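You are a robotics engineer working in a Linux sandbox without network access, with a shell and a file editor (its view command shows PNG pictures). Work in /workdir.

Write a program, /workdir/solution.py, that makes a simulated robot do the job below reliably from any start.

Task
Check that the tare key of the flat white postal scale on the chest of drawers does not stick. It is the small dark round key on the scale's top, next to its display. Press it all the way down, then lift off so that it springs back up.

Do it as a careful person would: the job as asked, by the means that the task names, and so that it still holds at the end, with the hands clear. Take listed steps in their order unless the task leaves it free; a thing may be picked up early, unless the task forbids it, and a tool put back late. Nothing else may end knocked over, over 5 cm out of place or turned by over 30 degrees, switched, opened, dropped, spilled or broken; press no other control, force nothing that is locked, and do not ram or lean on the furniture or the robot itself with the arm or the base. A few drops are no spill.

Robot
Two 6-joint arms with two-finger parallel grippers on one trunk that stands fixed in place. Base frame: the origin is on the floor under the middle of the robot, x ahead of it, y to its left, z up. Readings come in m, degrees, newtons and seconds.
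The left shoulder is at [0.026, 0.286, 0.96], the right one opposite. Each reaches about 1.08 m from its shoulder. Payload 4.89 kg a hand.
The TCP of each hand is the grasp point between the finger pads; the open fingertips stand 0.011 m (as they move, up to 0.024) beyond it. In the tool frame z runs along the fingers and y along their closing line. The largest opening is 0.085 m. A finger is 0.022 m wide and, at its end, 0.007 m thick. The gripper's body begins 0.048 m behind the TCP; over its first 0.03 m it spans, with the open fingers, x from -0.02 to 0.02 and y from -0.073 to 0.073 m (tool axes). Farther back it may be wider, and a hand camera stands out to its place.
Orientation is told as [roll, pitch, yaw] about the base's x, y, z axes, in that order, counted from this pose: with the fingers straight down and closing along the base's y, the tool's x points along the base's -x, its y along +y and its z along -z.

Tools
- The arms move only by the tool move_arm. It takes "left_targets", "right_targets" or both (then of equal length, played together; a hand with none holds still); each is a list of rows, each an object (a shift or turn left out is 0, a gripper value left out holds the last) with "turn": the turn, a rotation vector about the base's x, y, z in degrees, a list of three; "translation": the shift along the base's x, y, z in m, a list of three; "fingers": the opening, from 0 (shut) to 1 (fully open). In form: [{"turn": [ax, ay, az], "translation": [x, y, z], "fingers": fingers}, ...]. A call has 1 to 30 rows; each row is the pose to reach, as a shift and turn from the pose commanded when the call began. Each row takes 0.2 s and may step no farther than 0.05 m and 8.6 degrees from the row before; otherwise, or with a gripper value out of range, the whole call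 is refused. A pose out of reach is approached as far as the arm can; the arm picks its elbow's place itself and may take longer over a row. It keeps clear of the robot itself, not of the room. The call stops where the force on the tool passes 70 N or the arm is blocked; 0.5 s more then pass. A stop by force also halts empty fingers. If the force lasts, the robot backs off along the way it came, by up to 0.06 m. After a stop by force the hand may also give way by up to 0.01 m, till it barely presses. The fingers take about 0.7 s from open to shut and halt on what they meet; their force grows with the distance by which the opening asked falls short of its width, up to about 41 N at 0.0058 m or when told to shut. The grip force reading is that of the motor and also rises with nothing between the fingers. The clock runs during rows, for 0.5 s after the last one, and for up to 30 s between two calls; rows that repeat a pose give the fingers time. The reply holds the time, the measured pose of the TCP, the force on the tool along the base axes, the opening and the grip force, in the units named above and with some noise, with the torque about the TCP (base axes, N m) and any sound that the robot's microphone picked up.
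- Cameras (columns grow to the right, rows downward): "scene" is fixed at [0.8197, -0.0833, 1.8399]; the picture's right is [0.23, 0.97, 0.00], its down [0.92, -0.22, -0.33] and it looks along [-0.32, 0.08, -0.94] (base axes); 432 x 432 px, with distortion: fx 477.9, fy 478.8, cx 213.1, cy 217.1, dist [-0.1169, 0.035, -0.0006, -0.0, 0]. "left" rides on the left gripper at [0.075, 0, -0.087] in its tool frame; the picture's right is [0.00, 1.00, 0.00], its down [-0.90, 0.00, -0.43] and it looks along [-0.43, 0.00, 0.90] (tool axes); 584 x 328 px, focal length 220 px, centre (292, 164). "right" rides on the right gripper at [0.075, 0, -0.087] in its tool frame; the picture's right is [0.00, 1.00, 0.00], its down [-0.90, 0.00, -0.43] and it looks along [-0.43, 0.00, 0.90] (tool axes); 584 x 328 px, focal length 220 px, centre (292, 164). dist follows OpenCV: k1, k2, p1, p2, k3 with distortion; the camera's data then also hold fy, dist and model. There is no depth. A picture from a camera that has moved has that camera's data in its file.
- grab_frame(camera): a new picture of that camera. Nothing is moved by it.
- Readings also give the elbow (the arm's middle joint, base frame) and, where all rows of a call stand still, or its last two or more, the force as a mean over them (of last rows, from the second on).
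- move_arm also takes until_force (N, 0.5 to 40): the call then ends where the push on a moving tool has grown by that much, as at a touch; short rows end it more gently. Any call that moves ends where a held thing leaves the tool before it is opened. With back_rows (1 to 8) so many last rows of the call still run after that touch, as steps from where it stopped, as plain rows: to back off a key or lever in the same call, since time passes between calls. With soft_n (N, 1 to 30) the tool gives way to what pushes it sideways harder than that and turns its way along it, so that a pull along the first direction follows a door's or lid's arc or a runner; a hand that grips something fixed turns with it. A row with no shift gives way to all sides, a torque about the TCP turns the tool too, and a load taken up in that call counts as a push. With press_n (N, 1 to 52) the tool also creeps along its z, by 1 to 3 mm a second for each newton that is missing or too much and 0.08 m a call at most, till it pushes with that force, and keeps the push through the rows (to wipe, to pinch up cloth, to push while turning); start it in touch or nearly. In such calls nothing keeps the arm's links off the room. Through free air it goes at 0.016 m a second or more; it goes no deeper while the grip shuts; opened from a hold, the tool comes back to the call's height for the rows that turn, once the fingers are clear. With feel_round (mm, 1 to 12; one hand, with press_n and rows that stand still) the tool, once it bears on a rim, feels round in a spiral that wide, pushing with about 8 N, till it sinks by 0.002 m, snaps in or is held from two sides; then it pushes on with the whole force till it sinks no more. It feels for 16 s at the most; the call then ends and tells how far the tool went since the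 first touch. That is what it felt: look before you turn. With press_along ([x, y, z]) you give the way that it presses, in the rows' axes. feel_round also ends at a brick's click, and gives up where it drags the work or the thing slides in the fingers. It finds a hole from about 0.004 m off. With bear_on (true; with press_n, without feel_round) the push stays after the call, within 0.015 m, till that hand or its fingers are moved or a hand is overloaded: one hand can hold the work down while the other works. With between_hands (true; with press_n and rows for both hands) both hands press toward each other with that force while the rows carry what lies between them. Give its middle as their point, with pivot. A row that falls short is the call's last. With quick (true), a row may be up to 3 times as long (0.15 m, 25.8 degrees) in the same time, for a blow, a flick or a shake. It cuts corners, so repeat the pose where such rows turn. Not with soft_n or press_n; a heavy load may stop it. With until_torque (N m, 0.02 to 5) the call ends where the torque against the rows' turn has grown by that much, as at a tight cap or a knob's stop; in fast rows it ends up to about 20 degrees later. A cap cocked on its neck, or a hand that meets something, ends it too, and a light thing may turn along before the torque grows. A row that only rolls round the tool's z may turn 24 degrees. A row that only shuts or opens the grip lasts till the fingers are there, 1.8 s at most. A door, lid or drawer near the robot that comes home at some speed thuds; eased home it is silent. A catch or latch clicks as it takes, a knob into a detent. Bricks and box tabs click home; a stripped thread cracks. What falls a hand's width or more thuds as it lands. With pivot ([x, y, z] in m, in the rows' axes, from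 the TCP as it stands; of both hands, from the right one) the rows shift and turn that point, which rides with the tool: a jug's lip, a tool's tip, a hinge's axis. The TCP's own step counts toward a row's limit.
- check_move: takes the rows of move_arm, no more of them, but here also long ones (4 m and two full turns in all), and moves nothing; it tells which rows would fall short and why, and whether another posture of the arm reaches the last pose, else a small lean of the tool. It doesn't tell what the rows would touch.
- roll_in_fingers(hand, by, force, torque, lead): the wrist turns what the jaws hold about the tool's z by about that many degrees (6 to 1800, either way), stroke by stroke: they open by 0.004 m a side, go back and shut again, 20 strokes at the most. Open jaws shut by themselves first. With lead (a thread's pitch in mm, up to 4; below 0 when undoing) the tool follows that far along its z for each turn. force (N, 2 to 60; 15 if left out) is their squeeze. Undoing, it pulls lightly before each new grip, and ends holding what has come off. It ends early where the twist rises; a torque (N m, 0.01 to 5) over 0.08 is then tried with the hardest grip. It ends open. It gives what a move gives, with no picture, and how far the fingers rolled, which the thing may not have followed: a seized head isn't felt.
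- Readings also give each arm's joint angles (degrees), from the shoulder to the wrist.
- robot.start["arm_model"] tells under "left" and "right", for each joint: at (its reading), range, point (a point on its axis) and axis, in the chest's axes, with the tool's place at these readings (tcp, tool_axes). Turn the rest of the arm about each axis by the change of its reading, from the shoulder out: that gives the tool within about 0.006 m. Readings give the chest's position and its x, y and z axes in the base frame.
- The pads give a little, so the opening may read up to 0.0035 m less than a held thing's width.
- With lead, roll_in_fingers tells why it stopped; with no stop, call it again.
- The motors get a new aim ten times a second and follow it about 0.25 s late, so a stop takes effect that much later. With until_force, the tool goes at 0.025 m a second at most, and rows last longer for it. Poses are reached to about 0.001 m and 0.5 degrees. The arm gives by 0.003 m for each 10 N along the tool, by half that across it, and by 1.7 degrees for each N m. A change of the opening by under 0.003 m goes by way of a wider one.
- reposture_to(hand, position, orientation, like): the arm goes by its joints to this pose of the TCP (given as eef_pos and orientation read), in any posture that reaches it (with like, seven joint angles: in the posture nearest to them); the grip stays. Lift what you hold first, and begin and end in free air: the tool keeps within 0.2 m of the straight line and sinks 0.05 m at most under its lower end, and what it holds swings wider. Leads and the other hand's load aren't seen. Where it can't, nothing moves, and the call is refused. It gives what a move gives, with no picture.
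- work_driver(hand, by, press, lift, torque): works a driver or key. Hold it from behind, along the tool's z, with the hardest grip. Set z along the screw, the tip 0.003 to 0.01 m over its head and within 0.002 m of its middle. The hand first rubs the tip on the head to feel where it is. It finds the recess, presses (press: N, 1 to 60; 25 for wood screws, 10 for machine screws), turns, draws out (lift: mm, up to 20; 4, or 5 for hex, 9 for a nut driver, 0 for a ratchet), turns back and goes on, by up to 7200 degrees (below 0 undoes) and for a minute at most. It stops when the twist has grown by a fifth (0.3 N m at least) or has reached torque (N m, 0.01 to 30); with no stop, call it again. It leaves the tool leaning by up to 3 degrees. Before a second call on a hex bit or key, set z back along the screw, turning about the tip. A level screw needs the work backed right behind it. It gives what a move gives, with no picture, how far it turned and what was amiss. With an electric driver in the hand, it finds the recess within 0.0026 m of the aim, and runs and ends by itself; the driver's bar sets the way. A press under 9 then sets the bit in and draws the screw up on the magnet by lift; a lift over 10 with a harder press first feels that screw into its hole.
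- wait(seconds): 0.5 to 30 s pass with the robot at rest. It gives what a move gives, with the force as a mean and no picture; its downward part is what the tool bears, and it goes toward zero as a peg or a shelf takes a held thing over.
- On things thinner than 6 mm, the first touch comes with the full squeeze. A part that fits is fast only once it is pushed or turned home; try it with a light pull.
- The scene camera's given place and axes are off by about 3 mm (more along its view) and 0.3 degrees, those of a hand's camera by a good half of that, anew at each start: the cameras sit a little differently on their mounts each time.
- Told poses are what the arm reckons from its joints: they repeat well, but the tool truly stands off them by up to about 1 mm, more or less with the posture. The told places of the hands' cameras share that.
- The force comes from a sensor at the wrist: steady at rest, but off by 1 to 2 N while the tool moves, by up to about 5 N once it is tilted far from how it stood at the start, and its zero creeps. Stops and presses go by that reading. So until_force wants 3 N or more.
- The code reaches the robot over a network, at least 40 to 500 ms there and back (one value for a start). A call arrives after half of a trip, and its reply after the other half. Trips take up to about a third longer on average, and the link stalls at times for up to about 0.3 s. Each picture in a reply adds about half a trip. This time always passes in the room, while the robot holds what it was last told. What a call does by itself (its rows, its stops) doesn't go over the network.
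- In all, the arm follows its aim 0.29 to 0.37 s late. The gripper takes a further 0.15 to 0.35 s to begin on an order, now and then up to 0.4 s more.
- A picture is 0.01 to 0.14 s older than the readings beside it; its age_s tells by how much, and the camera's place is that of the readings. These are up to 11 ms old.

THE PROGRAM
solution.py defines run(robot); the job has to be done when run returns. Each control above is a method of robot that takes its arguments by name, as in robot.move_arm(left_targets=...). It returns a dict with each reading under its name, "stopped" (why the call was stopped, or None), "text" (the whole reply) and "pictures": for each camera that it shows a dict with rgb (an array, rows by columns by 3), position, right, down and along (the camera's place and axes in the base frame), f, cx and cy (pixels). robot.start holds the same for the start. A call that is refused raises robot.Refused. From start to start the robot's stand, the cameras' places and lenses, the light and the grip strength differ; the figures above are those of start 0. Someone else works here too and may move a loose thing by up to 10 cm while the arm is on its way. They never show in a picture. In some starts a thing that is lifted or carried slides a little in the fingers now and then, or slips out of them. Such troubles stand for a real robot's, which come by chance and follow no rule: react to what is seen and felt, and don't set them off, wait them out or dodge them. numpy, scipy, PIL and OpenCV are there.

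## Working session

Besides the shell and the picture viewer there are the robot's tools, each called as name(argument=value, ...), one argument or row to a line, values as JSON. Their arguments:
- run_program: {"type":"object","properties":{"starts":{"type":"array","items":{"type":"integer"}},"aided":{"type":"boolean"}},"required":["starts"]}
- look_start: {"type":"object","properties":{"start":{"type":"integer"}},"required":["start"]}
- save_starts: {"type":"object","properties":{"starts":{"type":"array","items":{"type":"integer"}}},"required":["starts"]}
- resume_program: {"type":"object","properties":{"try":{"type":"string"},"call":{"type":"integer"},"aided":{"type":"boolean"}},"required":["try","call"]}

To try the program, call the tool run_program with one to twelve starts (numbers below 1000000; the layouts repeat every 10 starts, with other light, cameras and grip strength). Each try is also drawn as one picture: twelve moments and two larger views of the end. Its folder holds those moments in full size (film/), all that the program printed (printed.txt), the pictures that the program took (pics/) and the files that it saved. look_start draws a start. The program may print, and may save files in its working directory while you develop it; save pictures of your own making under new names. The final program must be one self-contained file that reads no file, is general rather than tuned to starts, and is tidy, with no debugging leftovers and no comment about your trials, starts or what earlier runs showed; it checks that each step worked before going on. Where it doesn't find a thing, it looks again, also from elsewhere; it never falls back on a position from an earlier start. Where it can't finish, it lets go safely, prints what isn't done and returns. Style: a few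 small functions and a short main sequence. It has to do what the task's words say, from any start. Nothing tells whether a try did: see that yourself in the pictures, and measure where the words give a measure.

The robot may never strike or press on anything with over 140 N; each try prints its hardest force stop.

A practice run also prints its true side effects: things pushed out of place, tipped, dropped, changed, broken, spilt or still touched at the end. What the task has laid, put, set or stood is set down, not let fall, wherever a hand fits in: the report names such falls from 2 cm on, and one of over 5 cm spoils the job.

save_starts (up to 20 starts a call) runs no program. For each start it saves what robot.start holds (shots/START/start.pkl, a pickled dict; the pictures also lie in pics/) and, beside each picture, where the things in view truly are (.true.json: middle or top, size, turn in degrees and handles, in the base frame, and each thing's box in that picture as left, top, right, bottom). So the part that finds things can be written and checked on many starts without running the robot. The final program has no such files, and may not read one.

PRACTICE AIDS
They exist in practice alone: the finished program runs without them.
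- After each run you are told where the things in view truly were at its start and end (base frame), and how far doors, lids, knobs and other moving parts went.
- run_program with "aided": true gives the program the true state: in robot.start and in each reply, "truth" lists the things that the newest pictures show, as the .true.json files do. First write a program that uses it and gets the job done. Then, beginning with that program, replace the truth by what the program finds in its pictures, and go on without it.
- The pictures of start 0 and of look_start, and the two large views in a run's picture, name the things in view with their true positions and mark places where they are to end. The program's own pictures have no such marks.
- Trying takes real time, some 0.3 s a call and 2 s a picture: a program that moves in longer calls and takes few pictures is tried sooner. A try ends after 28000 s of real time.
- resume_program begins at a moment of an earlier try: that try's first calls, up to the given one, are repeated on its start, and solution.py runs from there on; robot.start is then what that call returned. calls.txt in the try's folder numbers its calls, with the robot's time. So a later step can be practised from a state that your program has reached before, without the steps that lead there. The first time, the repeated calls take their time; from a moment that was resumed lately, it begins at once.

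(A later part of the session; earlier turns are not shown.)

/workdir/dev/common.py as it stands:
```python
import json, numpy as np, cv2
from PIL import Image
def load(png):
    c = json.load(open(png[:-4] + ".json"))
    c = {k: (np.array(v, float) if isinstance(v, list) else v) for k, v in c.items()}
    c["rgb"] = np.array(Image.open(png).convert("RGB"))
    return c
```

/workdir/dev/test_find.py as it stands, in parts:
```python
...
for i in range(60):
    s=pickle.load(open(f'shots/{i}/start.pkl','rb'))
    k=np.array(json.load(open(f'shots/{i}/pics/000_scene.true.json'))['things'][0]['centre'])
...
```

View /tmp/h.png

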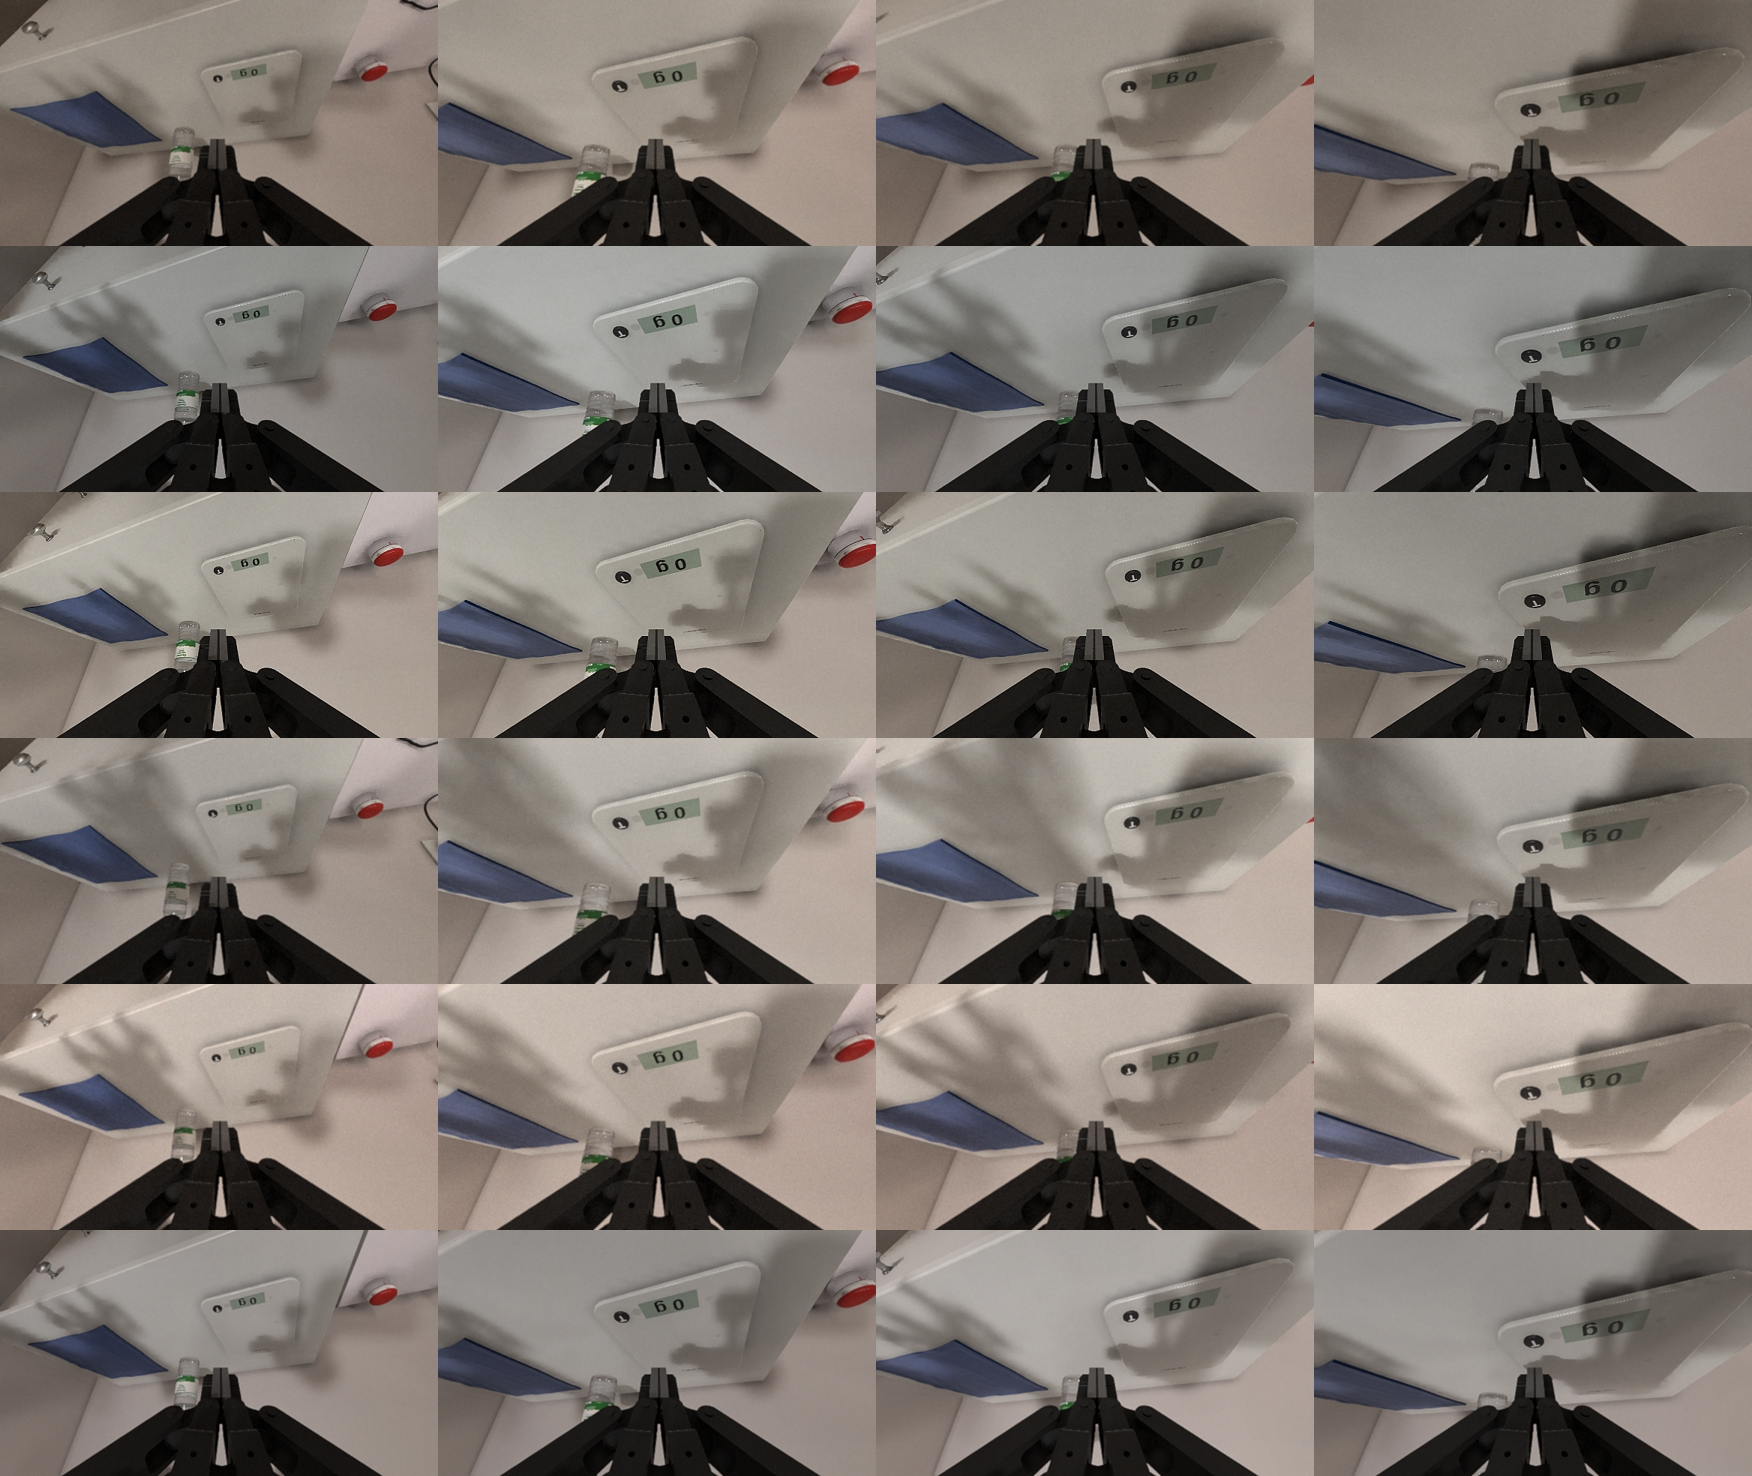

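```bash
cd /workdir; cat > dev/final.py <<'EOF'
"""Press the postal scale's tare key all the way down and let it spring back up."""
import cv2
import numpy as np
from scipy.spatial.transform import Rotation

# The scale's face (m).
KEY_WIDTH = 0.0175
DISPLAY_LENGTH, DISPLAY_WIDTH = 0.057, 0.022
KEY_TO_DISPLAY = 0.054

# The robot (m, degrees).
SHOULDERS = {"left": np.array([0.026, 0.286, 0.96]), "right": np.array([0.026, -0.286, 0.96])}
TIP = np.array([-0.011, 0.0, -0.024])  # the shut fingertips' near edge, from the TCP of an unturned hand
LEAN = 35.0                            # forward lean: gives reach and keeps the key in the camera's view
LOOKOUTS = ((0.60, 0.15, 0), (0.70, 0.08, -10), (0.70, 0.22, 10))  # ahead, outward, heading

# Places of the fingertip as (ahead, left, up) from the key's middle, along the hand's heading (m).
STAND_OFF = (-0.10, 0.0, 0.15)
SIDE_VIEWS = ((-0.02, 0.04, 0.07), (-0.02, -0.04, 0.07))
HOVER = (0.0, 0.0, 0.025)
NEAR = (0.0, 0.0, 0.009)

# The press (m, N).
STEP, MOST_STEPS = 0.0007, 32
TOUCH_FORCE, FULL_FORCE, FORCE_LIMIT = 1.0, 6.0, 14.0
LEAST_STROKE = 0.00055
ATTEMPTS = 4


class Trouble(Exception):
    """A step did not work."""


# ---------------------------------------------------------------- seeing

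def optics(cam):
    """The camera's matrix, its distortion, and its axes as rows."""
    matrix = np.array([[cam["f"], 0, cam["cx"] - 0.5], [0, cam.get("fy", cam["f"]), cam["cy"] - 0.5], [0, 0, 1]])
    return matrix, np.array(cam.get("dist", np.zeros(5)), float), np.array([cam["right"], cam["down"], cam["along"]])


def dark_discs(cam):
    """Yield the middles of dark, level discs, each placed at the distance that makes it as wide as the key."""
    matrix, dist, axes = optics(cam)
    grey = cv2.GaussianBlur(cam["rgb"].astype(np.float32).mean(axis=2), (0, 0), 0.6) + 1
    shade = grey / cv2.morphologyEx(grey, cv2.MORPH_CLOSE, np.ones((45, 45), np.uint8))
    shade = cv2.resize(shade, None, fx=3, fy=3)
    for level in (0.58, 0.45, 0.7):
        for outline in cv2.findContours(np.uint8(shade < level), cv2.RETR_LIST, cv2.CHAIN_APPROX_SIMPLE)[0]:
            hull = cv2.convexHull(outline)
            if not 100 < cv2.contourArea(hull) < 15000:
                continue
            flat = cv2.undistortPoints((hull - 1.0) / 3, matrix, dist).reshape(-1, 2)
            rays = np.c_[flat, np.ones(len(flat))] @ axes
            if rays[:, 2].max() > -0.2:
                continue
            rim = np.float32(1000 * rays[:, :2] / -rays[:, 2:])  # in mm, on a level plane 1 m under the camera
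            blob = cv2.moments(rim)
            radius = np.sqrt(blob["m00"] / np.pi)
            if radius > 0.75 * cv2.minEnclosingCircle(rim)[1]:
                middle = np.array([blob["m10"] / blob["m00"], blob["m01"] / blob["m00"], -1000])
                yield cam["position"] + middle * KEY_WIDTH / (2 * radius)


def top_view(cam, point, half):
    """The level plane round the point as seen from above, 1 mm a pixel; rows run along x, columns along y."""
    matrix, dist, axes = optics(cam)
    x, y, z = (point - cam["position"]) * 1000
    view = np.array([[-z, 0, half - y], [0, -z, half - x], [0, 0, 1]])
    turn = np.array([[0, 1, 0], [1, 0, 0], [0, 0, -1]]) @ axes.T
    maps = cv2.initUndistortRectifyMap(matrix, dist, turn, view, (2 * half + 1,) * 2, cv2.CV_32FC1)
    return cv2.remap(cam["rgb"], *maps, cv2.INTER_LINEAR).astype(np.float32)


def display_beside(cam, point, half=115):
    """(Misfit, seen size over true size) if the disc lies on white at the end of a green display, else None."""
    view = top_view(cam, point, half)
    grey = view.mean(axis=2)
    away = np.hypot(*np.mgrid[-half:half + 1, -half:half + 1]) / 1000
    ring = (away > 0.75 * KEY_WIDTH) & (away < 1.1 * KEY_WIDTH)
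    plate = np.percentile(grey[ring], 10)
    if plate < 1.4 * np.median(grey[away < 0.45 * KEY_WIDTH]) or plate < 0.35 * np.percentile(cam["rgb"], 95):
        return None
    colour = np.log(cv2.GaussianBlur(view, (0, 0), 1.5) + 5)
    green = colour[..., 1] - (colour[..., 0] + colour[..., 2]) / 2
    mask = cv2.morphologyEx(np.uint8(green > np.median(green[ring]) + 0.035), cv2.MORPH_OPEN, np.ones((3, 3)))
    fits = []
    for outline in cv2.findContours(mask, cv2.RETR_EXTERNAL, cv2.CHAIN_APPROX_SIMPLE)[0]:
        offset = np.array(cv2.minAreaRect(outline)[0]) - half
        distance = np.linalg.norm(offset)
        size = distance / 1000 / KEY_TO_DISPLAY
        if abs(size - 1) > 0.35:
            continue
        along, across = np.array([offset, [-offset[1], offset[0]]]) / distance @ outline[:, 0].T / 1000 / size
        misfit = max(abs(size - 1) / 0.35, abs(np.ptp(along) / DISPLAY_LENGTH - 1) / 0.25,
                     abs(np.ptp(across) / DISPLAY_WIDTH - 1) / 0.45)
        border = cv2.drawContours(np.zeros_like(mask), [cv2.convexHull(outline)], 0, 1, 8) > 0
        if misfit < 1 and np.percentile(grey[border], 5) > 0.35 * plate:
            fits.append((misfit, size))
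    return min(fits, default=None)


def find_key(cam):
    """The key's middle from one picture, or None. Its direction is exact, its distance only rough."""
    best_misfit, key = np.inf, None
    for point in dark_discs(cam):
        fit = display_beside(cam, point)
        if fit and fit[0] < best_misfit - 0.25:
            best_misfit, key = fit[0], cam["position"] + (point - cam["position"]) / fit[1]
    return key


def triangulate(sightings):
    """The point where the lines of sight (eye, rough point) meet, or None if they disagree."""
    lines = [(np.eye(3) - np.outer(p - eye, p - eye) / np.sum((p - eye) ** 2), eye) for eye, p in sightings]
    point = np.linalg.solve(sum(across for across, _ in lines), sum(across @ eye for across, eye in lines))
    miss = max(np.linalg.norm(across @ (point - eye)) for across, eye in lines)
    spread = max(np.linalg.norm(rough - point) for _, rough in sightings)
    return point if miss < 0.0015 and spread < 0.015 else None


# ---------------------------------------------------------------- moving

class Hand:
    """One hand with its fingers shut, steered by the edge of its fingertips that is lowest as it leans."""

    def __init__(self, robot, side):
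        self.robot, self.side, self.reply = robot, side, robot.start
        self.home = self.tip(), self.turn()
        self.heading = 0.0

    def turn(self):
        return Rotation.from_euler("xyz", self.reply[self.side + "_orientation"], degrees=True)

    def tip(self):
        return self.reply[self.side + "_eef_pos"] + self.turn().apply(TIP)

    def feel(self):
        """The fingertip's height and the upward force on it."""
        return self.tip()[2], self.reply[self.side + "_wrist_force"][2]

    def play(self, rows, **options):
        self.reply = self.robot.move_arm(**{self.side + "_targets": rows}, **options)
        if self.reply["stopped"]:
            raise Trouble(f"the {self.side} hand was stopped: {self.reply['stopped']}")

    def rise(self, height):
        """Take one short step straight up (or down) and settle."""
        self.play([{"translation": [0.0, 0.0, height]}] * 2)

    def go(self, tip, turn=None, **options):
        """Move straight to a pose in free air, leaning along the heading unless a turn is given."""
        if turn is None:
            turn = Rotation.from_euler("xyz", [0, -LEAN, self.heading], degrees=True)
        shift = tip - turn.apply(TIP) - self.reply[self.side + "_eef_pos"]
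        spin = (turn * self.turn().inv()).as_rotvec(degrees=True)
        count = int(max(np.linalg.norm(shift) / 0.03, np.linalg.norm(spin) / 6)) + 2
        parts = [*np.linspace(0, 1, count + 1)[1:], 1.0]
        self.play([{"translation": (shift * part).tolist(), "turn": (spin * part).tolist(), "fingers": 0.0}
                   for part in parts], **options)
        miss = np.linalg.norm(self.tip() - tip)
        if miss > 0.004:
            raise Trouble(f"the {self.side} hand ended {miss * 1000:.0f} mm from its aim")

    def go_by(self, point, offset, **options):
        """Move to an offset from the point, leaning toward the point as seen from the shoulder."""
        x, y, _ = point - SHOULDERS[self.side]
        self.heading = np.degrees(np.arctan2(y, x))
        self.go(point + Rotation.from_euler("z", self.heading, degrees=True).apply(offset), **options)

    def withdraw(self):
        """Lift clear and go back to where the hand began. Tells whether it got there."""
        try:
            if self.tip()[2] < self.home[0][2] - 0.08:
                self.rise(0.03)
            if np.linalg.norm(self.tip() - self.home[0]) > 0.01:
                self.go(*self.home)
            return True
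        except (Trouble, self.robot.Refused) as trouble:
            print("Could not withdraw fully:", trouble)
            return False


# ---------------------------------------------------------------- the job

def picture(robot, camera):
    return robot.grab_frame(camera=camera)["pictures"][camera]


def views(robot, hands, scene_first):
    """Yield pictures of the space ahead, from the scene camera and from each hand held out at several places."""
    if scene_first:
        yield picture(robot, "scene")
    for hand in hands:
        outward = np.sign(SHOULDERS[hand.side][1])
        for ahead, aside, heading in LOOKOUTS:
            hand.heading = heading * outward
            hand.go(np.array([ahead, aside * outward, hand.home[0][2]]))
            yield picture(robot, hand.side)
        hand.withdraw()
        yield picture(robot, "scene")


def search(robot, hands, scene_first):
    """The rough place of the key."""
    for cam in views(robot, hands, scene_first):
        key = find_key(cam)
        if key is not None:
            return key
    raise Trouble("no camera shows the tare key")


def sight(hand, key, offset):
    """Look from an offset to where the key is thought to be; gives the line of sight (eye, rough point)."""
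    hand.go_by(key, offset)
    for _ in range(2):
        cam = picture(hand.robot, hand.side)
        seen = find_key(cam)
        if seen is not None:
            return np.array(cam["position"]), seen
    raise Trouble("the hand's camera does not show the tare key")


def aim(hand, key):
    """Measure the key from both sides and confirm it from just above; begin anew if it has moved meanwhile."""
    for _ in range(3):
        _, key = sight(hand, key, STAND_OFF)
        sightings = [sight(hand, key, offset) for offset in SIDE_VIEWS]
        key = triangulate(sightings)
        if key is not None:
            sightings.append(sight(hand, key, HOVER))
            key = triangulate(sightings)
        if key is not None:
            return key
        _, key = sightings[-1]
    raise Trouble("the views of the key do not agree")


def stroke(trace):
    """How far up the key pushed on the fingertip, from readings (height, force) that run from its stop into the air."""
    heights, forces = np.array(trace).T
    pushed = np.logical_and.accumulate(forces - forces[-3:].mean() > TOUCH_FORCE)
    return heights[pushed].max(initial=heights[0]) - heights[0]


def press(hand, key):
    """Push down in short steps until the key has given way and stands hard on its stop."""
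    trace, clicked = [hand.feel()], False
    hand.go_by(key, NEAR, until_force=FULL_FORCE)
    trace.append(hand.feel())
    for _ in range(MOST_STEPS):
        hand.rise(-STEP)
        trace.append(hand.feel())
        clicked = clicked or "click" in hand.reply["text"]
        push, sunk = trace[-1][1] - trace[0][1], trace[-3][0] - trace[-1][0]
        if push > FULL_FORCE and sunk < STEP / 2:
            if not clicked and stroke(trace[::-1]) < LEAST_STROKE:
                raise Trouble("nothing gave way under the fingertip")
            print(f"The key is down on its stop under {push:.1f} N" + (" and has clicked." if clicked else "."))
            return
        if push > FORCE_LIMIT:
            break
    raise Trouble("the fingertip met no firm stop")


def release(hand):
    """Lift off in short steps, feeling that the key follows the fingertip up."""
    trace = [hand.feel()]
    while trace[-1][0] - trace[0][0] < 0.005 and len(trace) < MOST_STEPS:
        hand.rise(STEP)
        trace.append(hand.feel())
    if stroke(trace) < LEAST_STROKE:
        raise Trouble("the key was not felt to spring back")


def run(robot):
    hands = [Hand(robot, side) for side in SHOULDERS]
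    for attempt in range(ATTEMPTS):
        try:
            key = search(robot, hands, scene_first=attempt % 2 == 0)
            hand, other = sorted(hands, key=lambda h: np.linalg.norm(key - SHOULDERS[h.side]))
            other.withdraw()
            press(hand, aim(hand, key))
            release(hand)
        except (Trouble, robot.Refused) as trouble:
            print("This attempt failed:", trouble)
            for hand in hands:
                hand.withdraw()
        else:
            print("The tare key went all the way down and sprang back up: it does not stick.")
            print("Done." if hand.withdraw() else "Not done: the hand is not back at rest.")
            return
    print("Not done: the tare key was not confirmed to go all the way down and spring back up.")
EOF
cat > dev/faults.py <<'EOF'


# ---- fault injection (development only)
_run, _search, _picture, _aim, _stroke, _sight = run, search, picture, aim, stroke, sight
MODES = __MODES__
def run(robot):
    global search, picture, aim, stroke, sight
    search, picture, aim, sight = _search, _picture, _aim, _sight
    sig = round(robot.start["left_eef_pos"][0] * 1e4) + round(robot.start["right_eef_pos"][0] * 1e4) * 10000
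    mode = MODES[str(sig)]
    print("MODE", mode)
    state = {"n": 0}
    def stroke(trace):
        v = _stroke(trace)
        print("  stroke", round(v * 1000, 2), [(round(float(h - trace[0][0]) * 1000, 1), f) for h, f in trace])
        return v
    if mode[0] == "shift":
        def search(*a, **k):
            state["n"] += 1
            return _search(*a, **k) + (np.array(mode[1]) if state["n"] == 1 else 0)
    if mode[0] == "blind":
        def picture(robot, camera):
            cam = dict(_picture(robot, camera))
            if camera in mode[1]: cam["rgb"] = cam["rgb"] * 0 + 20
            print("  pic", camera, find_key(cam))
            return cam
    if mode[0] == "right":
        def search(*a, **k):
            return _search(*a, **k) + [0, -0.08, 0]
    if mode[0] == "beside":
        def aim(hand, key):
            state["n"] += 1
            return _aim(hand, key) + (np.array(mode[1]) if state["n"] == 1 else 0)
    if mode[0] == "jump":
        def sight(hand, key, offset):
            state["n"] += 1
            eye, p = _sight(hand, key, offset)
            if state["n"] <= mode[2]: p = p + mode[1]
            print("  sight", offset, p)
            return eye, p
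    _run(robot)
EOF
cat > dev/mk.py <<'EOF'
import pickle,sys,json
modes=json.loads(sys.argv[1]); M={}
for i,m in modes.items():
    s=pickle.load(open(f'shots/{i}/start.pkl','rb'))
    M[str(round(s["left_eef_pos"][0]*1e4)+round(s["right_eef_pos"][0]*1e4)*10000)]=m
open('solution.py','w').write(open('dev/final.py').read()+open('dev/faults.py').read().replace('__MODES__',repr(M)))
EOF
cp dev/final.py solution.py; python3 dev/test_find.py | head -8
python3 dev/mk.py '{"6":["shift",[0.1,0,0]],"7":["shift",[0.1,0,0]],"8":["shift",[-0.1,0,0]],"9":["shift",[0,0.1,0]],"10":["blind",["scene"]],"11":["blind",["scene"]],"12":["right"],"14":["right"],"13":["beside",[0.03,0,0]],"15":["jump",[0.03,-0.05,0],2],"16":["blind",["scene","left","right"]],"17":["jump",[0.08,-0.02,0],3]}'
```

```text
far 42 3 [  0.6 -13.5  49. ]
0 240 [-0.8  0.6 14.5] [3.5 4.9 8.2] [ 9.4 14.7 49. ] 0.15127495427926382 [83, 37, 0]
runs/003_start1/pics/000_left.png [-7.5  3.5  0.6]
runs/003_start1/pics/005_left.png [-3.3  2.3  0.6]
runs/003_start1/pics/007_left.png [-3.8  2.6  1.3]
runs/003_start1/pics/010_left.png [-2.1  2.6  0.7]
runs/003_start1/pics/013_left.png None
runs/003_start1/pics/016_left.png None
```

run_program(
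  starts=[6,7,8,9,10,11,12,13,14,15,16,17],
  aided=true,
)

```text
start 6: the program ran to its end; ended at 58 s after 47 calls; force stops 0; side effects: none; picture: runs/008_start6/film.png
truly, at the start (base frame, m): postal scale tare button middle [0.824, 0.065, 0.969], slid to -0.0 (shut 0.0, open 0.002)
truly, at the end (base frame, m): postal scale tare button middle [0.824, 0.065, 0.969], slid to -0.0 (shut 0.0, open 0.002)
truly, parts that move: postal scale tare button slides from 0 (shut) to 2 (open) mm: -0 at the start, -0 to 2 on the way, -0 at the end; top craft chest drawer slides from 0 (shut) to 343 (open) mm: 0 at the start, 0 to 0 on the way, 0 at the end; second craft chest drawer slides from 0 (shut) to 343 (open) mm: 0 at the start, 0 to 0 on the way, 0 at the end
MODE ['shift', [0.1, 0, 0]]
This attempt failed: the hand's camera does not show the tare key
The key is down on its stop under 6.2 N and has clicked.
  stroke 1.8 [(0.0, 8.1), (0.1, 6.1), (0.1, 6.1), (0.1, 4.3), (0.6, 3.6), (0.5, 3.7), (1.4, 2.8), (1.8, 2.8), (2.7, 1.6), (2.8, 1.7), (3.6, 1.5), (4.7, 1.8), (5.8, 1.6)]
The tare key went all the way down and sprang back up: it does not stick.
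Done.

start 7: the program ran to its end; ended at 71 s after 47 calls; force stops 0; side effects: none; picture: runs/008_start7/film.png
truly, at the start (base frame, m): postal scale tare button middle [0.874, 0.015, 0.969], slid to -0.0 (shut 0.0, open 0.002)
truly, at the end (base frame, m): postal scale tare button middle [0.874, 0.015, 0.969], slid to -0.0 (shut 0.0, open 0.002)
truly, parts that move: postal scale tare button slides from 0 (shut) to 2 (open) mm: -0 at the start, -0 to 2 on the way, -0 at the end; top craft chest drawer slides from 0 (shut) to 343 (open) mm: 0 at the start, 0 to 0 on the way, 0 at the end; second craft chest drawer slides from 0 (shut) to 343 (open) mm: 0 at the start, 0 to 0 on the way, 0 at the end
MODE ['shift', [0.1, 0, 0]]
This attempt failed: the hand's camera does not show the tare key
The key is down on its stop under 6.2 N and has clicked.
  stroke 1.88 [(0.0, 6.6), (0.1, 5.0), (0.2, 3.5), (0.2, 3.5), (0.7, 2.1), (1.3, 1.9), (1.9, 1.2), (2.2, 0.9), (3.2, 0.2), (3.2, 0.4), (4.3, 0.3), (5.2, -0.6)]
The tare key went all the way down and sprang back up: it does not stick.
Done.

start 8: the program ran to its end; ended at 47 s after 37 calls; force stops 0; side effects: none; picture: runs/008_start8/film.png
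truly, at the start (base frame, m): postal scale tare button middle [0.824, 0.015, 0.969], slid to -0.0 (shut 0.0, open 0.002)
truly, at the end (base frame, m): postal scale tare button middle [0.824, 0.015, 0.969], slid to -0.0 (shut 0.0, open 0.002)
truly, parts that move: postal scale tare button slides from 0 (shut) to 2 (open) mm: -0 at the start, -0 to 2 on the way, -0 at the end; top craft chest drawer slides from 0 (shut) to 343 (open) mm: 0 at the start, 0 to 0 on the way, 0 at the end; second craft chest drawer slides from 0 (shut) to 343 (open) mm: 0 at the start, 0 to 0 on the way, 0 at the end
MODE ['shift', [-0.1, 0, 0]]
The key is down on its stop under 6.2 N and has clicked.
  stroke 1.57 [(0.0, 5.6), (0.0, 5.5), (0.1, 4.2), (0.1, 2.8), (0.1, 2.5), (0.6, 1.6), (1.0, 0.9), (1.6, 0.5), (1.9, 0.3), (3.0, -0.3), (3.0, -0.6), (4.1, -0.6), (5.2, -0.6)]
The tare key went all the way down and sprang back up: it does not stick.
Done.

start 9: the program ran to its end; ended at 51 s after 38 calls; force stops 0; side effects: none; picture: runs/008_start9/film.png
truly, at the start (base frame, m): postal scale tare button middle [0.824, 0.065, 0.969], slid to -0.0 (shut 0.0, open 0.002)
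truly, at the end (base frame, m): postal scale tare button middle [0.824, 0.065, 0.969], slid to -0.0 (shut 0.0, open 0.002)
truly, parts that move: postal scale tare button slides from 0 (shut) to 2 (open) mm: -0 at the start, -0 to 2 on the way, -0 at the end; top craft chest drawer slides from 0 (shut) to 343 (open) mm: 0 at the start, 0 to 0 on the way, 0 at the end; second craft chest drawer slides from 0 (shut) to 343 (open) mm: 0 at the start, 0 to 0 on the way, 0 at the end
MODE ['shift', [0, 0.1, 0]]
The key is down on its stop under 6.2 N and has clicked.
  stroke 1.68 [(0.0, 4.5), (0.1, 3.2), (0.2, 1.4), (0.2, 1.6), (0.7, 0.4), (0.9, 0.3), (1.4, -0.2), (1.7, -0.5), (2.7, -1.7), (4.0, -2.4), (3.9, -2.5), (4.8, -2.0), (5.9, -1.8)]
The tare key went all the way down and sprang back up: it does not stick.
Done.

start 10: the program ran to its end; ended at 61 s after 42 calls; force stops 0; side effects: none; picture: runs/008_start10/film.png
truly, at the start (base frame, m): postal scale tare button middle [0.824, 0.065, 0.969], slid to -0.0 (shut 0.0, open 0.002)
truly, at the end (base frame, m): postal scale tare button middle [0.824, 0.065, 0.969], slid to -0.0 (shut 0.0, open 0.002)
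truly, parts that move: postal scale tare button slides from 0 (shut) to 2 (open) mm: -0 at the start, -0 to 2 on the way, -0 at the end; top craft chest drawer slides from 0 (shut) to 343 (open) mm: 0 at the start, 0 to 0 on the way, 0 at the end; second craft chest drawer slides from 0 (shut) to 343 (open) mm: 0 at the start, 0 to 0 on the way, 0 at the end
MODE ['blind', ['scene']]
  pic scene None
  pic left [0.81561813 0.06527975 0.97364395]
  pic left [0.81746621 0.06463965 0.97167867]
  pic left [0.81862591 0.064761   0.97052211]
  pic left [0.82027003 0.06383405 0.96808134]
  pic left [0.82051967 0.06347144 0.96804911]
The key is down on its stop under 6.4 N and has clicked.
  stroke 1.68 [(0.0, 6.9), (0.1, 5.4), (0.1, 5.6), (0.2, 4.2), (0.7, 2.5), (1.2, 2.5), (1.6, 1.8), (1.7, 1.8), (3.1, 0.5), (3.1, 0.4), (4.0, 0.4), (5.2, 0.8)]
The tare key went all the way down and sprang back up: it does not stick.
Done.

start 11: the program ran to its end; ended at 51 s after 44 calls; force stops 0; side effects: none; picture: runs/008_start11/film.png
truly, at the start (base frame, m): postal scale tare button middle [0.874, 0.015, 0.969], slid to -0.0 (shut 0.0, open 0.002)
truly, at the end (base frame, m): postal scale tare button middle [0.874, 0.015, 0.969], slid to -0.0 (shut 0.0, open 0.002)
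truly, parts that move: postal scale tare button slides from 0 (shut) to 2 (open) mm: -0 at the start, -0 to 2 on the way, -0 at the end; top craft chest drawer slides from 0 (shut) to 343 (open) mm: 0 at the start, 0 to 0 on the way, 0 at the end; second craft chest drawer slides from 0 (shut) to 343 (open) mm: 0 at the start, 0 to 0 on the way, 0 at the end
MODE ['blind', ['scene']]
  pic scene None
  pic left [0.86176293 0.01513548 0.97349198]
  pic left [0.86690916 0.01322882 0.97200649]
  pic left [0.86862115 0.01375693 0.97098177]
  pic left [0.86947792 0.01243717 0.96898963]
  pic left [0.87050129 0.0121744  0.96873199]
The key is down on its stop under 6.6 N and has clicked.
  stroke 1.58 [(0.0, 5.5), (-0.0, 4.5), (0.1, 2.7), (0.1, 2.6), (0.6, 1.2), (1.2, 0.7), (1.6, 0.8), (2.5, -1.4), (2.7, -1.2), (3.7, -1.1), (4.8, -1.3), (4.7, -1.3), (5.6, -1.2)]
The tare key went all the way down and sprang back up: it does not stick.
Done.

start 12: the program ran to its end; ended at 61 s after 45 calls; force stops 0; side effects: none; picture: runs/008_start12/film.png
truly, at the start (base frame, m): postal scale tare button middle [0.824, 0.015, 0.969], slid to -0.0 (shut 0.0, open 0.002)
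truly, at the end (base frame, m): postal scale tare button middle [0.824, 0.015, 0.969], slid to -0.0 (shut 0.0, open 0.002)
truly, parts that move: postal scale tare button slides from 0 (shut) to 2 (open) mm: -0 at the start, -0 to 2 on the way, -0 at the end; top craft chest drawer slides from 0 (shut) to 343 (open) mm: 0 at the start, 0 to 0 on the way, 0 at the end; second craft chest drawer slides from 0 (shut) to 343 (open) mm: 0 at the start, 0 to 0 on the way, 0 at the end
MODE ['right']
The key is down on its stop under 6.2 N and has clicked.
  stroke 1.58 [(0.0, 5.3), (0.1, 3.6), (0.1, 3.7), (0.1, 2.3), (1.0, 0.7), (1.5, 0.0), (1.6, -0.3), (2.0, -0.4), (3.2, -1.4), (3.2, -1.4), (4.2, -1.1), (5.1, -1.7)]
The tare key went all the way down and sprang back up: it does not stick.
Done.

start 13: the program ran to its end; ended at 95 s after 71 calls; force stops 0; side effects: none; picture: runs/008_start13/film.png
truly, at the start (base frame, m): postal scale tare button middle [0.824, 0.065, 0.969], slid to -0.0 (shut 0.0, open 0.002)
truly, at the end (base frame, m): postal scale tare button middle [0.824, 0.065, 0.969], slid to -0.0 (shut 0.0, open 0.002)
truly, parts that move: postal scale tare button slides from 0 (shut) to 2 (open) mm: -0 at the start, -0 to 2 on the way, -0 at the end; top craft chest drawer slides from 0 (shut) to 343 (open) mm: 0 at the start, 0 to 0 on the way, 0 at the end; second craft chest drawer slides from 0 (shut) to 343 (open) mm: 0 at the start, 0 to 0 on the way, 0 at the end
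MODE ['beside', [0.03, 0, 0]]
  stroke 0.0 [(0.0, 8.2), (-0.0, 6.6), (-0.0, 5.1), (-0.0, 3.5), (-0.0, 3.6), (-0.0, 1.4), (1.1, 1.4), (1.1, 1.4), (2.2, 1.3), (3.2, 1.4), (3.1, 1.4), (4.2, 1.6), (5.3, 1.3), (5.3, 1.6), (6.4, 1.4), (7.3, 1.2), (7.5, 1.2), (8.1, 1.0), (23.9, 1.2)]
This attempt failed: nothing gave way under the fingertip
The key is down on its stop under 6.3 N and has clicked.
  stroke 1.58 [(0.0, 7.2), (0.1, 5.9), (0.1, 6.3), (0.2, 4.2), (0.7, 3.3), (0.7, 3.3), (1.3, 2.5), (1.6, 2.4), (2.7, 1.3), (2.8, 1.2), (3.8, 1.0), (5.0, 0.7), (4.9, 0.9), (5.8, 1.1)]
The tare key went all the way down and sprang back up: it does not stick.
Done.

start 14: the program ran to its end; ended at 56 s after 41 calls; force stops 0; side effects: none; picture: runs/008_start14/film.png
truly, at the start (base frame, m): postal scale tare button middle [0.874, 0.015, 0.969], slid to -0.0 (shut 0.0, open 0.002)
truly, at the end (base frame, m): postal scale tare button middle [0.874, 0.015, 0.969], slid to -0.0 (shut 0.0, open 0.002)
truly, parts that move: postal scale tare button slides from 0 (shut) to 2 (open) mm: -0 at the start, -0 to 2 on the way, -0 at the end; top craft chest drawer slides from 0 (shut) to 343 (open) mm: 0 at the start, 0 to 0 on the way, 0 at the end; second craft chest drawer slides from 0 (shut) to 343 (open) mm: 0 at the start, 0 to 0 on the way, 0 at the end
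MODE ['right']
The key is down on its stop under 6.8 N and has clicked.
  stroke 1.87 [(0.0, 6.6), (0.1, 5.2), (0.1, 3.4), (0.1, 3.9), (0.2, 2.6), (0.7, 1.3), (0.8, 1.5), (1.4, 0.6), (1.9, 0.4), (3.0, -0.6), (3.1, -0.7), (4.2, -0.9), (5.1, -0.5)]
The tare key went all the way down and sprang back up: it does not stick.
Done.

start 15: the program ran to its end; ended at 60 s after 50 calls; force stops 0; side effects: none; picture: runs/008_start15/film.png
truly, at the start (base frame, m): postal scale tare button middle [0.824, 0.015, 0.969], slid to -0.0 (shut 0.0, open 0.002)
truly, at the end (base frame, m): postal scale tare button middle [0.824, 0.015, 0.969], slid to -0.0 (shut 0.0, open 0.002)
truly, parts that move: postal scale tare button slides from 0 (shut) to 2 (open) mm: -0 at the start, -0 to 2 on the way, -0 at the end; top craft chest drawer slides from 0 (shut) to 343 (open) mm: 0 at the start, 0 to 0 on the way, 0 at the end; second craft chest drawer slides from 0 (shut) to 343 (open) mm: 0 at the start, 0 to 0 on the way, 0 at the end
MODE ['jump', [0.03, -0.05, 0], 2]
  sight (-0.1, 0.0, 0.15) [ 0.8460233  -0.03542826  0.97150501]
This attempt failed: the hand's camera does not show the tare key
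  sight (-0.1, 0.0, 0.15) [0.8175227  0.01423864 0.97045503]
  sight (-0.02, 0.04, 0.07) [0.8181107  0.01516106 0.97103594]
  sight (-0.02, -0.04, 0.07) [0.81920953 0.01368316 0.9690236 ]
  sight (0.0, 0.0, 0.025) [0.82029694 0.01363988 0.96869299]
The key is down on its stop under 6.3 N and has clicked.
  stroke 1.58 [(0.0, 5.7), (0.0, 4.0), (0.1, 2.5), (0.1, 2.7), (0.6, 1.6), (1.2, 1.2), (1.6, 1.1), (2.4, -0.5), (2.6, -0.5), (3.9, -0.8), (5.0, -0.8), (4.9, -0.6), (6.1, -0.6)]
The tare key went all the way down and sprang back up: it does not stick.
Done.

start 16: the program ran to its end; ended at 88 s after 66 calls; force stops 0; side effects: none; picture: runs/008_start16/film.png
truly, at the start (base frame, m): postal scale tare button middle [0.824, 0.065, 0.969], slid to -0.0 (shut 0.0, open 0.002)
truly, at the end (base frame, m): postal scale tare button middle [0.824, 0.065, 0.969], slid to -0.0 (shut 0.0, open 0.002)
truly, parts that move: postal scale tare button slides from 0 (shut) to 2 (open) mm: -0 at the start, -0 to -0 on the way, -0 at the end
MODE ['blind', ['scene', 'left', 'right']]
  pic scene None
  pic left None
  pic left None
  pic left None
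  pic scene None
  pic right None
  pic right None
  pic right None
  pic scene None
This attempt failed: no camera shows the tare key
  pic left None
  pic left None
  pic left None
  pic scene None
  pic right None
  pic right None
  pic right None
  pic scene None
This attempt failed: no camera shows the tare key
  pic scene None
  pic left None
  pic left None
  pic left None
  pic scene None
  pic right None
  pic right None
  pic right None
  pic scene None
This attempt failed: no camera shows the tare key
  pic left None
  pic left None
  pic left None
  pic scene None
  pic right None
  pic right None
  pic right None
  pic scene None
This attempt failed: no camera shows the tare key
Not done: the tare key was not confirmed to go all the way down and spring back up.

start 17: the program ran to its end; ended at 83 s after 62 calls; force stops 0; side effects: none; picture: runs/008_start17/film.png
truly, at the start (base frame, m): postal scale tare button middle [0.874, 0.015, 0.969], slid to -0.0 (shut 0.0, open 0.002)
truly, at the end (base frame, m): postal scale tare button middle [0.874, 0.015, 0.969], slid to -0.0 (shut 0.0, open 0.002)
truly, parts that move: postal scale tare button slides from 0 (shut) to 2 (open) mm: -0 at the start, -0 to 2 on the way, -0 at the end; top craft chest drawer slides from 0 (shut) to 343 (open) mm: 0 at the start, 0 to 0 on the way, 0 at the end; second craft chest drawer slides from 0 (shut) to 343 (open) mm: 0 at the start, 0 to 0 on the way, 0 at the end
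MODE ['jump', [0.08, -0.02, 0], 3]
  sight (-0.1, 0.0, 0.15) [ 0.94928604 -0.00415528  0.97478242]
This attempt failed: the hand's camera does not show the tare key
  sight (-0.1, 0.0, 0.15) [ 0.94900755 -0.0040986   0.97434565]
This attempt failed: the hand's camera does not show the tare key
  sight (-0.1, 0.0, 0.15) [0.87010221 0.0152553  0.97362029]
  sight (-0.02, 0.04, 0.07) [0.87214995 0.015402   0.97165395]
  sight (-0.02, -0.04, 0.07) [0.87280368 0.01439618 0.97061545]
  sight (0.0, 0.0, 0.025) [0.87250889 0.01436993 0.97039418]
The key is down on its stop under 7.4 N and has clicked.
  stroke 1.47 [(0.0, 8.4), (-0.0, 6.9), (0.1, 5.2), (0.1, 5.2), (0.2, 3.8), (0.7, 2.4), (0.7, 2.6), (1.1, 1.8), (1.5, 1.6), (2.5, 0.4), (3.5, 0.2), (3.5, 0.7), (4.5, 0.1), (5.4, 0.5)]
The tare key went all the way down and sprang back up: it does not stick.
Done.
```

```bash
cd /workdir; python3 -c "
from PIL import Image
import glob
W=Image.new('RGB',(584*3,328*2))
f=lambda i:sorted(glob.glob(f'runs/008_start{i}/pics/*_left.png'))
for j,n in enumerate([f(6)[1],f(7)[1],f(8)[1],f(15)[2],f(17)[2],f(11)[1]]):
    W.paste(Image.open(n),(584*(j%3),328*(j//3)))
W.save('/tmp/h.png')
"
```

```text
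(no output)
```

View /tmp/h.png

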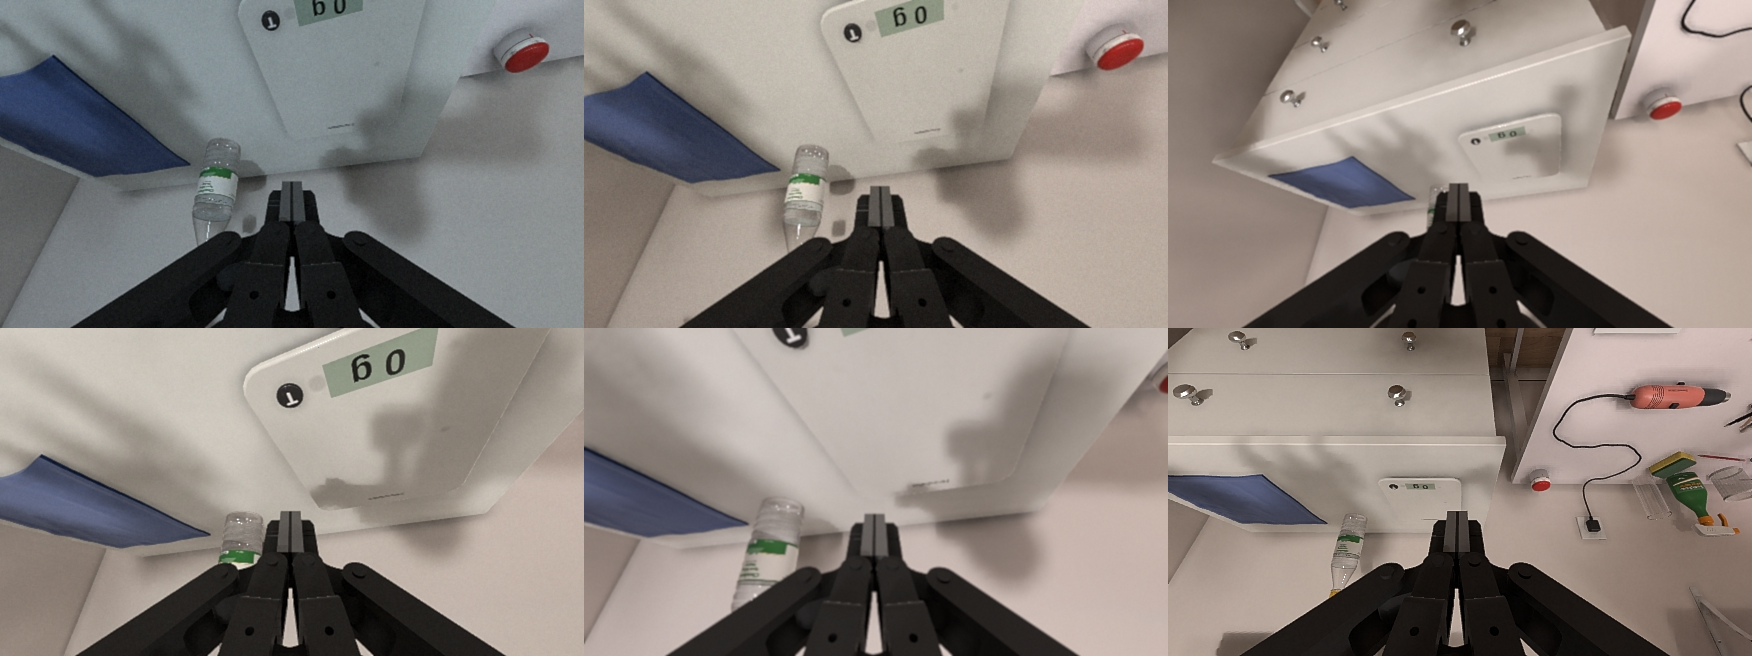

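```bash
cd /workdir; sed -i 's/^STAND_OFF = .*/STAND_OFF = (-0.14, 0.0, 0.15)/; s/^SIDE_VIEWS = .*/SIDE_VIEWS = ((-0.03, 0.04, 0.07), (-0.03, -0.04, 0.07))/' dev/final.py
cat > dev/test_hand.py <<'EOF'
import sys,glob,re; sys.path[:0]=['dev']
from common import *
import final as S
from scipy.spatial.transform import Rotation as Rot
np.set_printoptions(precision=1,suppress=True)
rng=np.random.default_rng(1)
KEYS=[[.824,.065],[.874,.015],[.824,.015]]
def aug(c):
    c=dict(c); im=c['rgb'].astype(np.float32)
    im=255*(im/255)**rng.uniform(.8,1.4)
    im=cv2.GaussianBlur(im,(0,0),rng.uniform(.1,1.3))*rng.uniform(.55,1.3)*rng.uniform(.92,1.08,3)+rng.normal(0,rng.uniform(0,5),im.shape)
    c['rgb']=np.clip(im,0,255).astype(np.uint8); return c
n=miss=0;D=[]
for f in sorted(glob.glob(sys.argv[1])):
    if '/000_' in f or 'scene' in f: continue
    c=load(f); p0=S.find_key(c)
    if p0 is None: print('none',f); continue
    for a in range(6):
        d=aug(c); R=Rot.from_euler('z',rng.uniform(0,360),degrees=True)
        for k in ('position','right','down','along'): d[k]=R.apply(d[k])
        p=S.find_key(d); n+=1
        if p is None: miss+=1; print('miss',f,a); continue
        p=R.inv().apply(p); u=(p0-c['position']); u/=np.linalg.norm(u)
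        D.append([(p-p0)@u*1000,np.linalg.norm(np.cross(p-p0,u))*1000])
D=np.array(D); print(n,miss,D.std(0),abs(D).max(0),np.percentile(abs(D),99,axis=0))
EOF
python3 dev/test_hand.py 'runs/007*/pics/*.png'; python3 dev/test_hand.py 'runs/008_start1[24]/pics/*.png'
cat >> dev/faults.py <<'EOF'
EOF
python3 - <<'EOF'
s=open('dev/faults.py').read()
s=s.replace('''    _run(robot)
''','''    if mode[0] == "reach":
        for key in ([.974,.015,.9695],[.945,-.056,.9695],[.945,.086,.9695],[.874,-.085,.9695],[.724,.015,.9695],[.824,.165,.9695],[.724,.065,.9695]):
            key = np.array(key)
            side = min(SHOULDERS, key=lambda s: np.linalg.norm(key - SHOULDERS[s]))
            for side in SHOULDERS:
              x, y, _ = key - SHOULDERS[side]; h = np.degrees(np.arctan2(y, x))
              turn = Rotation.from_euler("xyz", [0, -LEAN, h], degrees=True)
              rows = [{"translation": (key + Rotation.from_euler("z", h, degrees=True).apply(o) - turn.apply(TIP) - robot.start[side + "_eef_pos"]).tolist(), "turn": turn.as_rotvec(degrees=True).tolist()} for o in (STAND_OFF, *SIDE_VIEWS, HOVER, (0, 0, -0.005), (0,0,0.035))]
              print(key, side, robot.check_move(**{side + "_targets": rows})["text"][:170])
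    _run(robot)
''')
open('dev/faults.py','w').write(s)
EOF
python3 dev/mk.py '{"18":["shift",[0.1,0,0]],"19":["shift",[-0.1,0,0]],"21":["shift",[0.07,-0.07,0]],"22":["reach"],"23":["blind",["scene","left"]],"24":["beside",[0.006,0.004,0]],"25":["beside",[-0.006,-0.004,0]]}'
```

```text
144 0 [1.9 0.1] [10.5  0.6] [8.  0.4]
miss runs/008_start12/pics/003_right.png 0
48 1 [19.6 10.4] [135.9  72.3] [76.  39.2]
```

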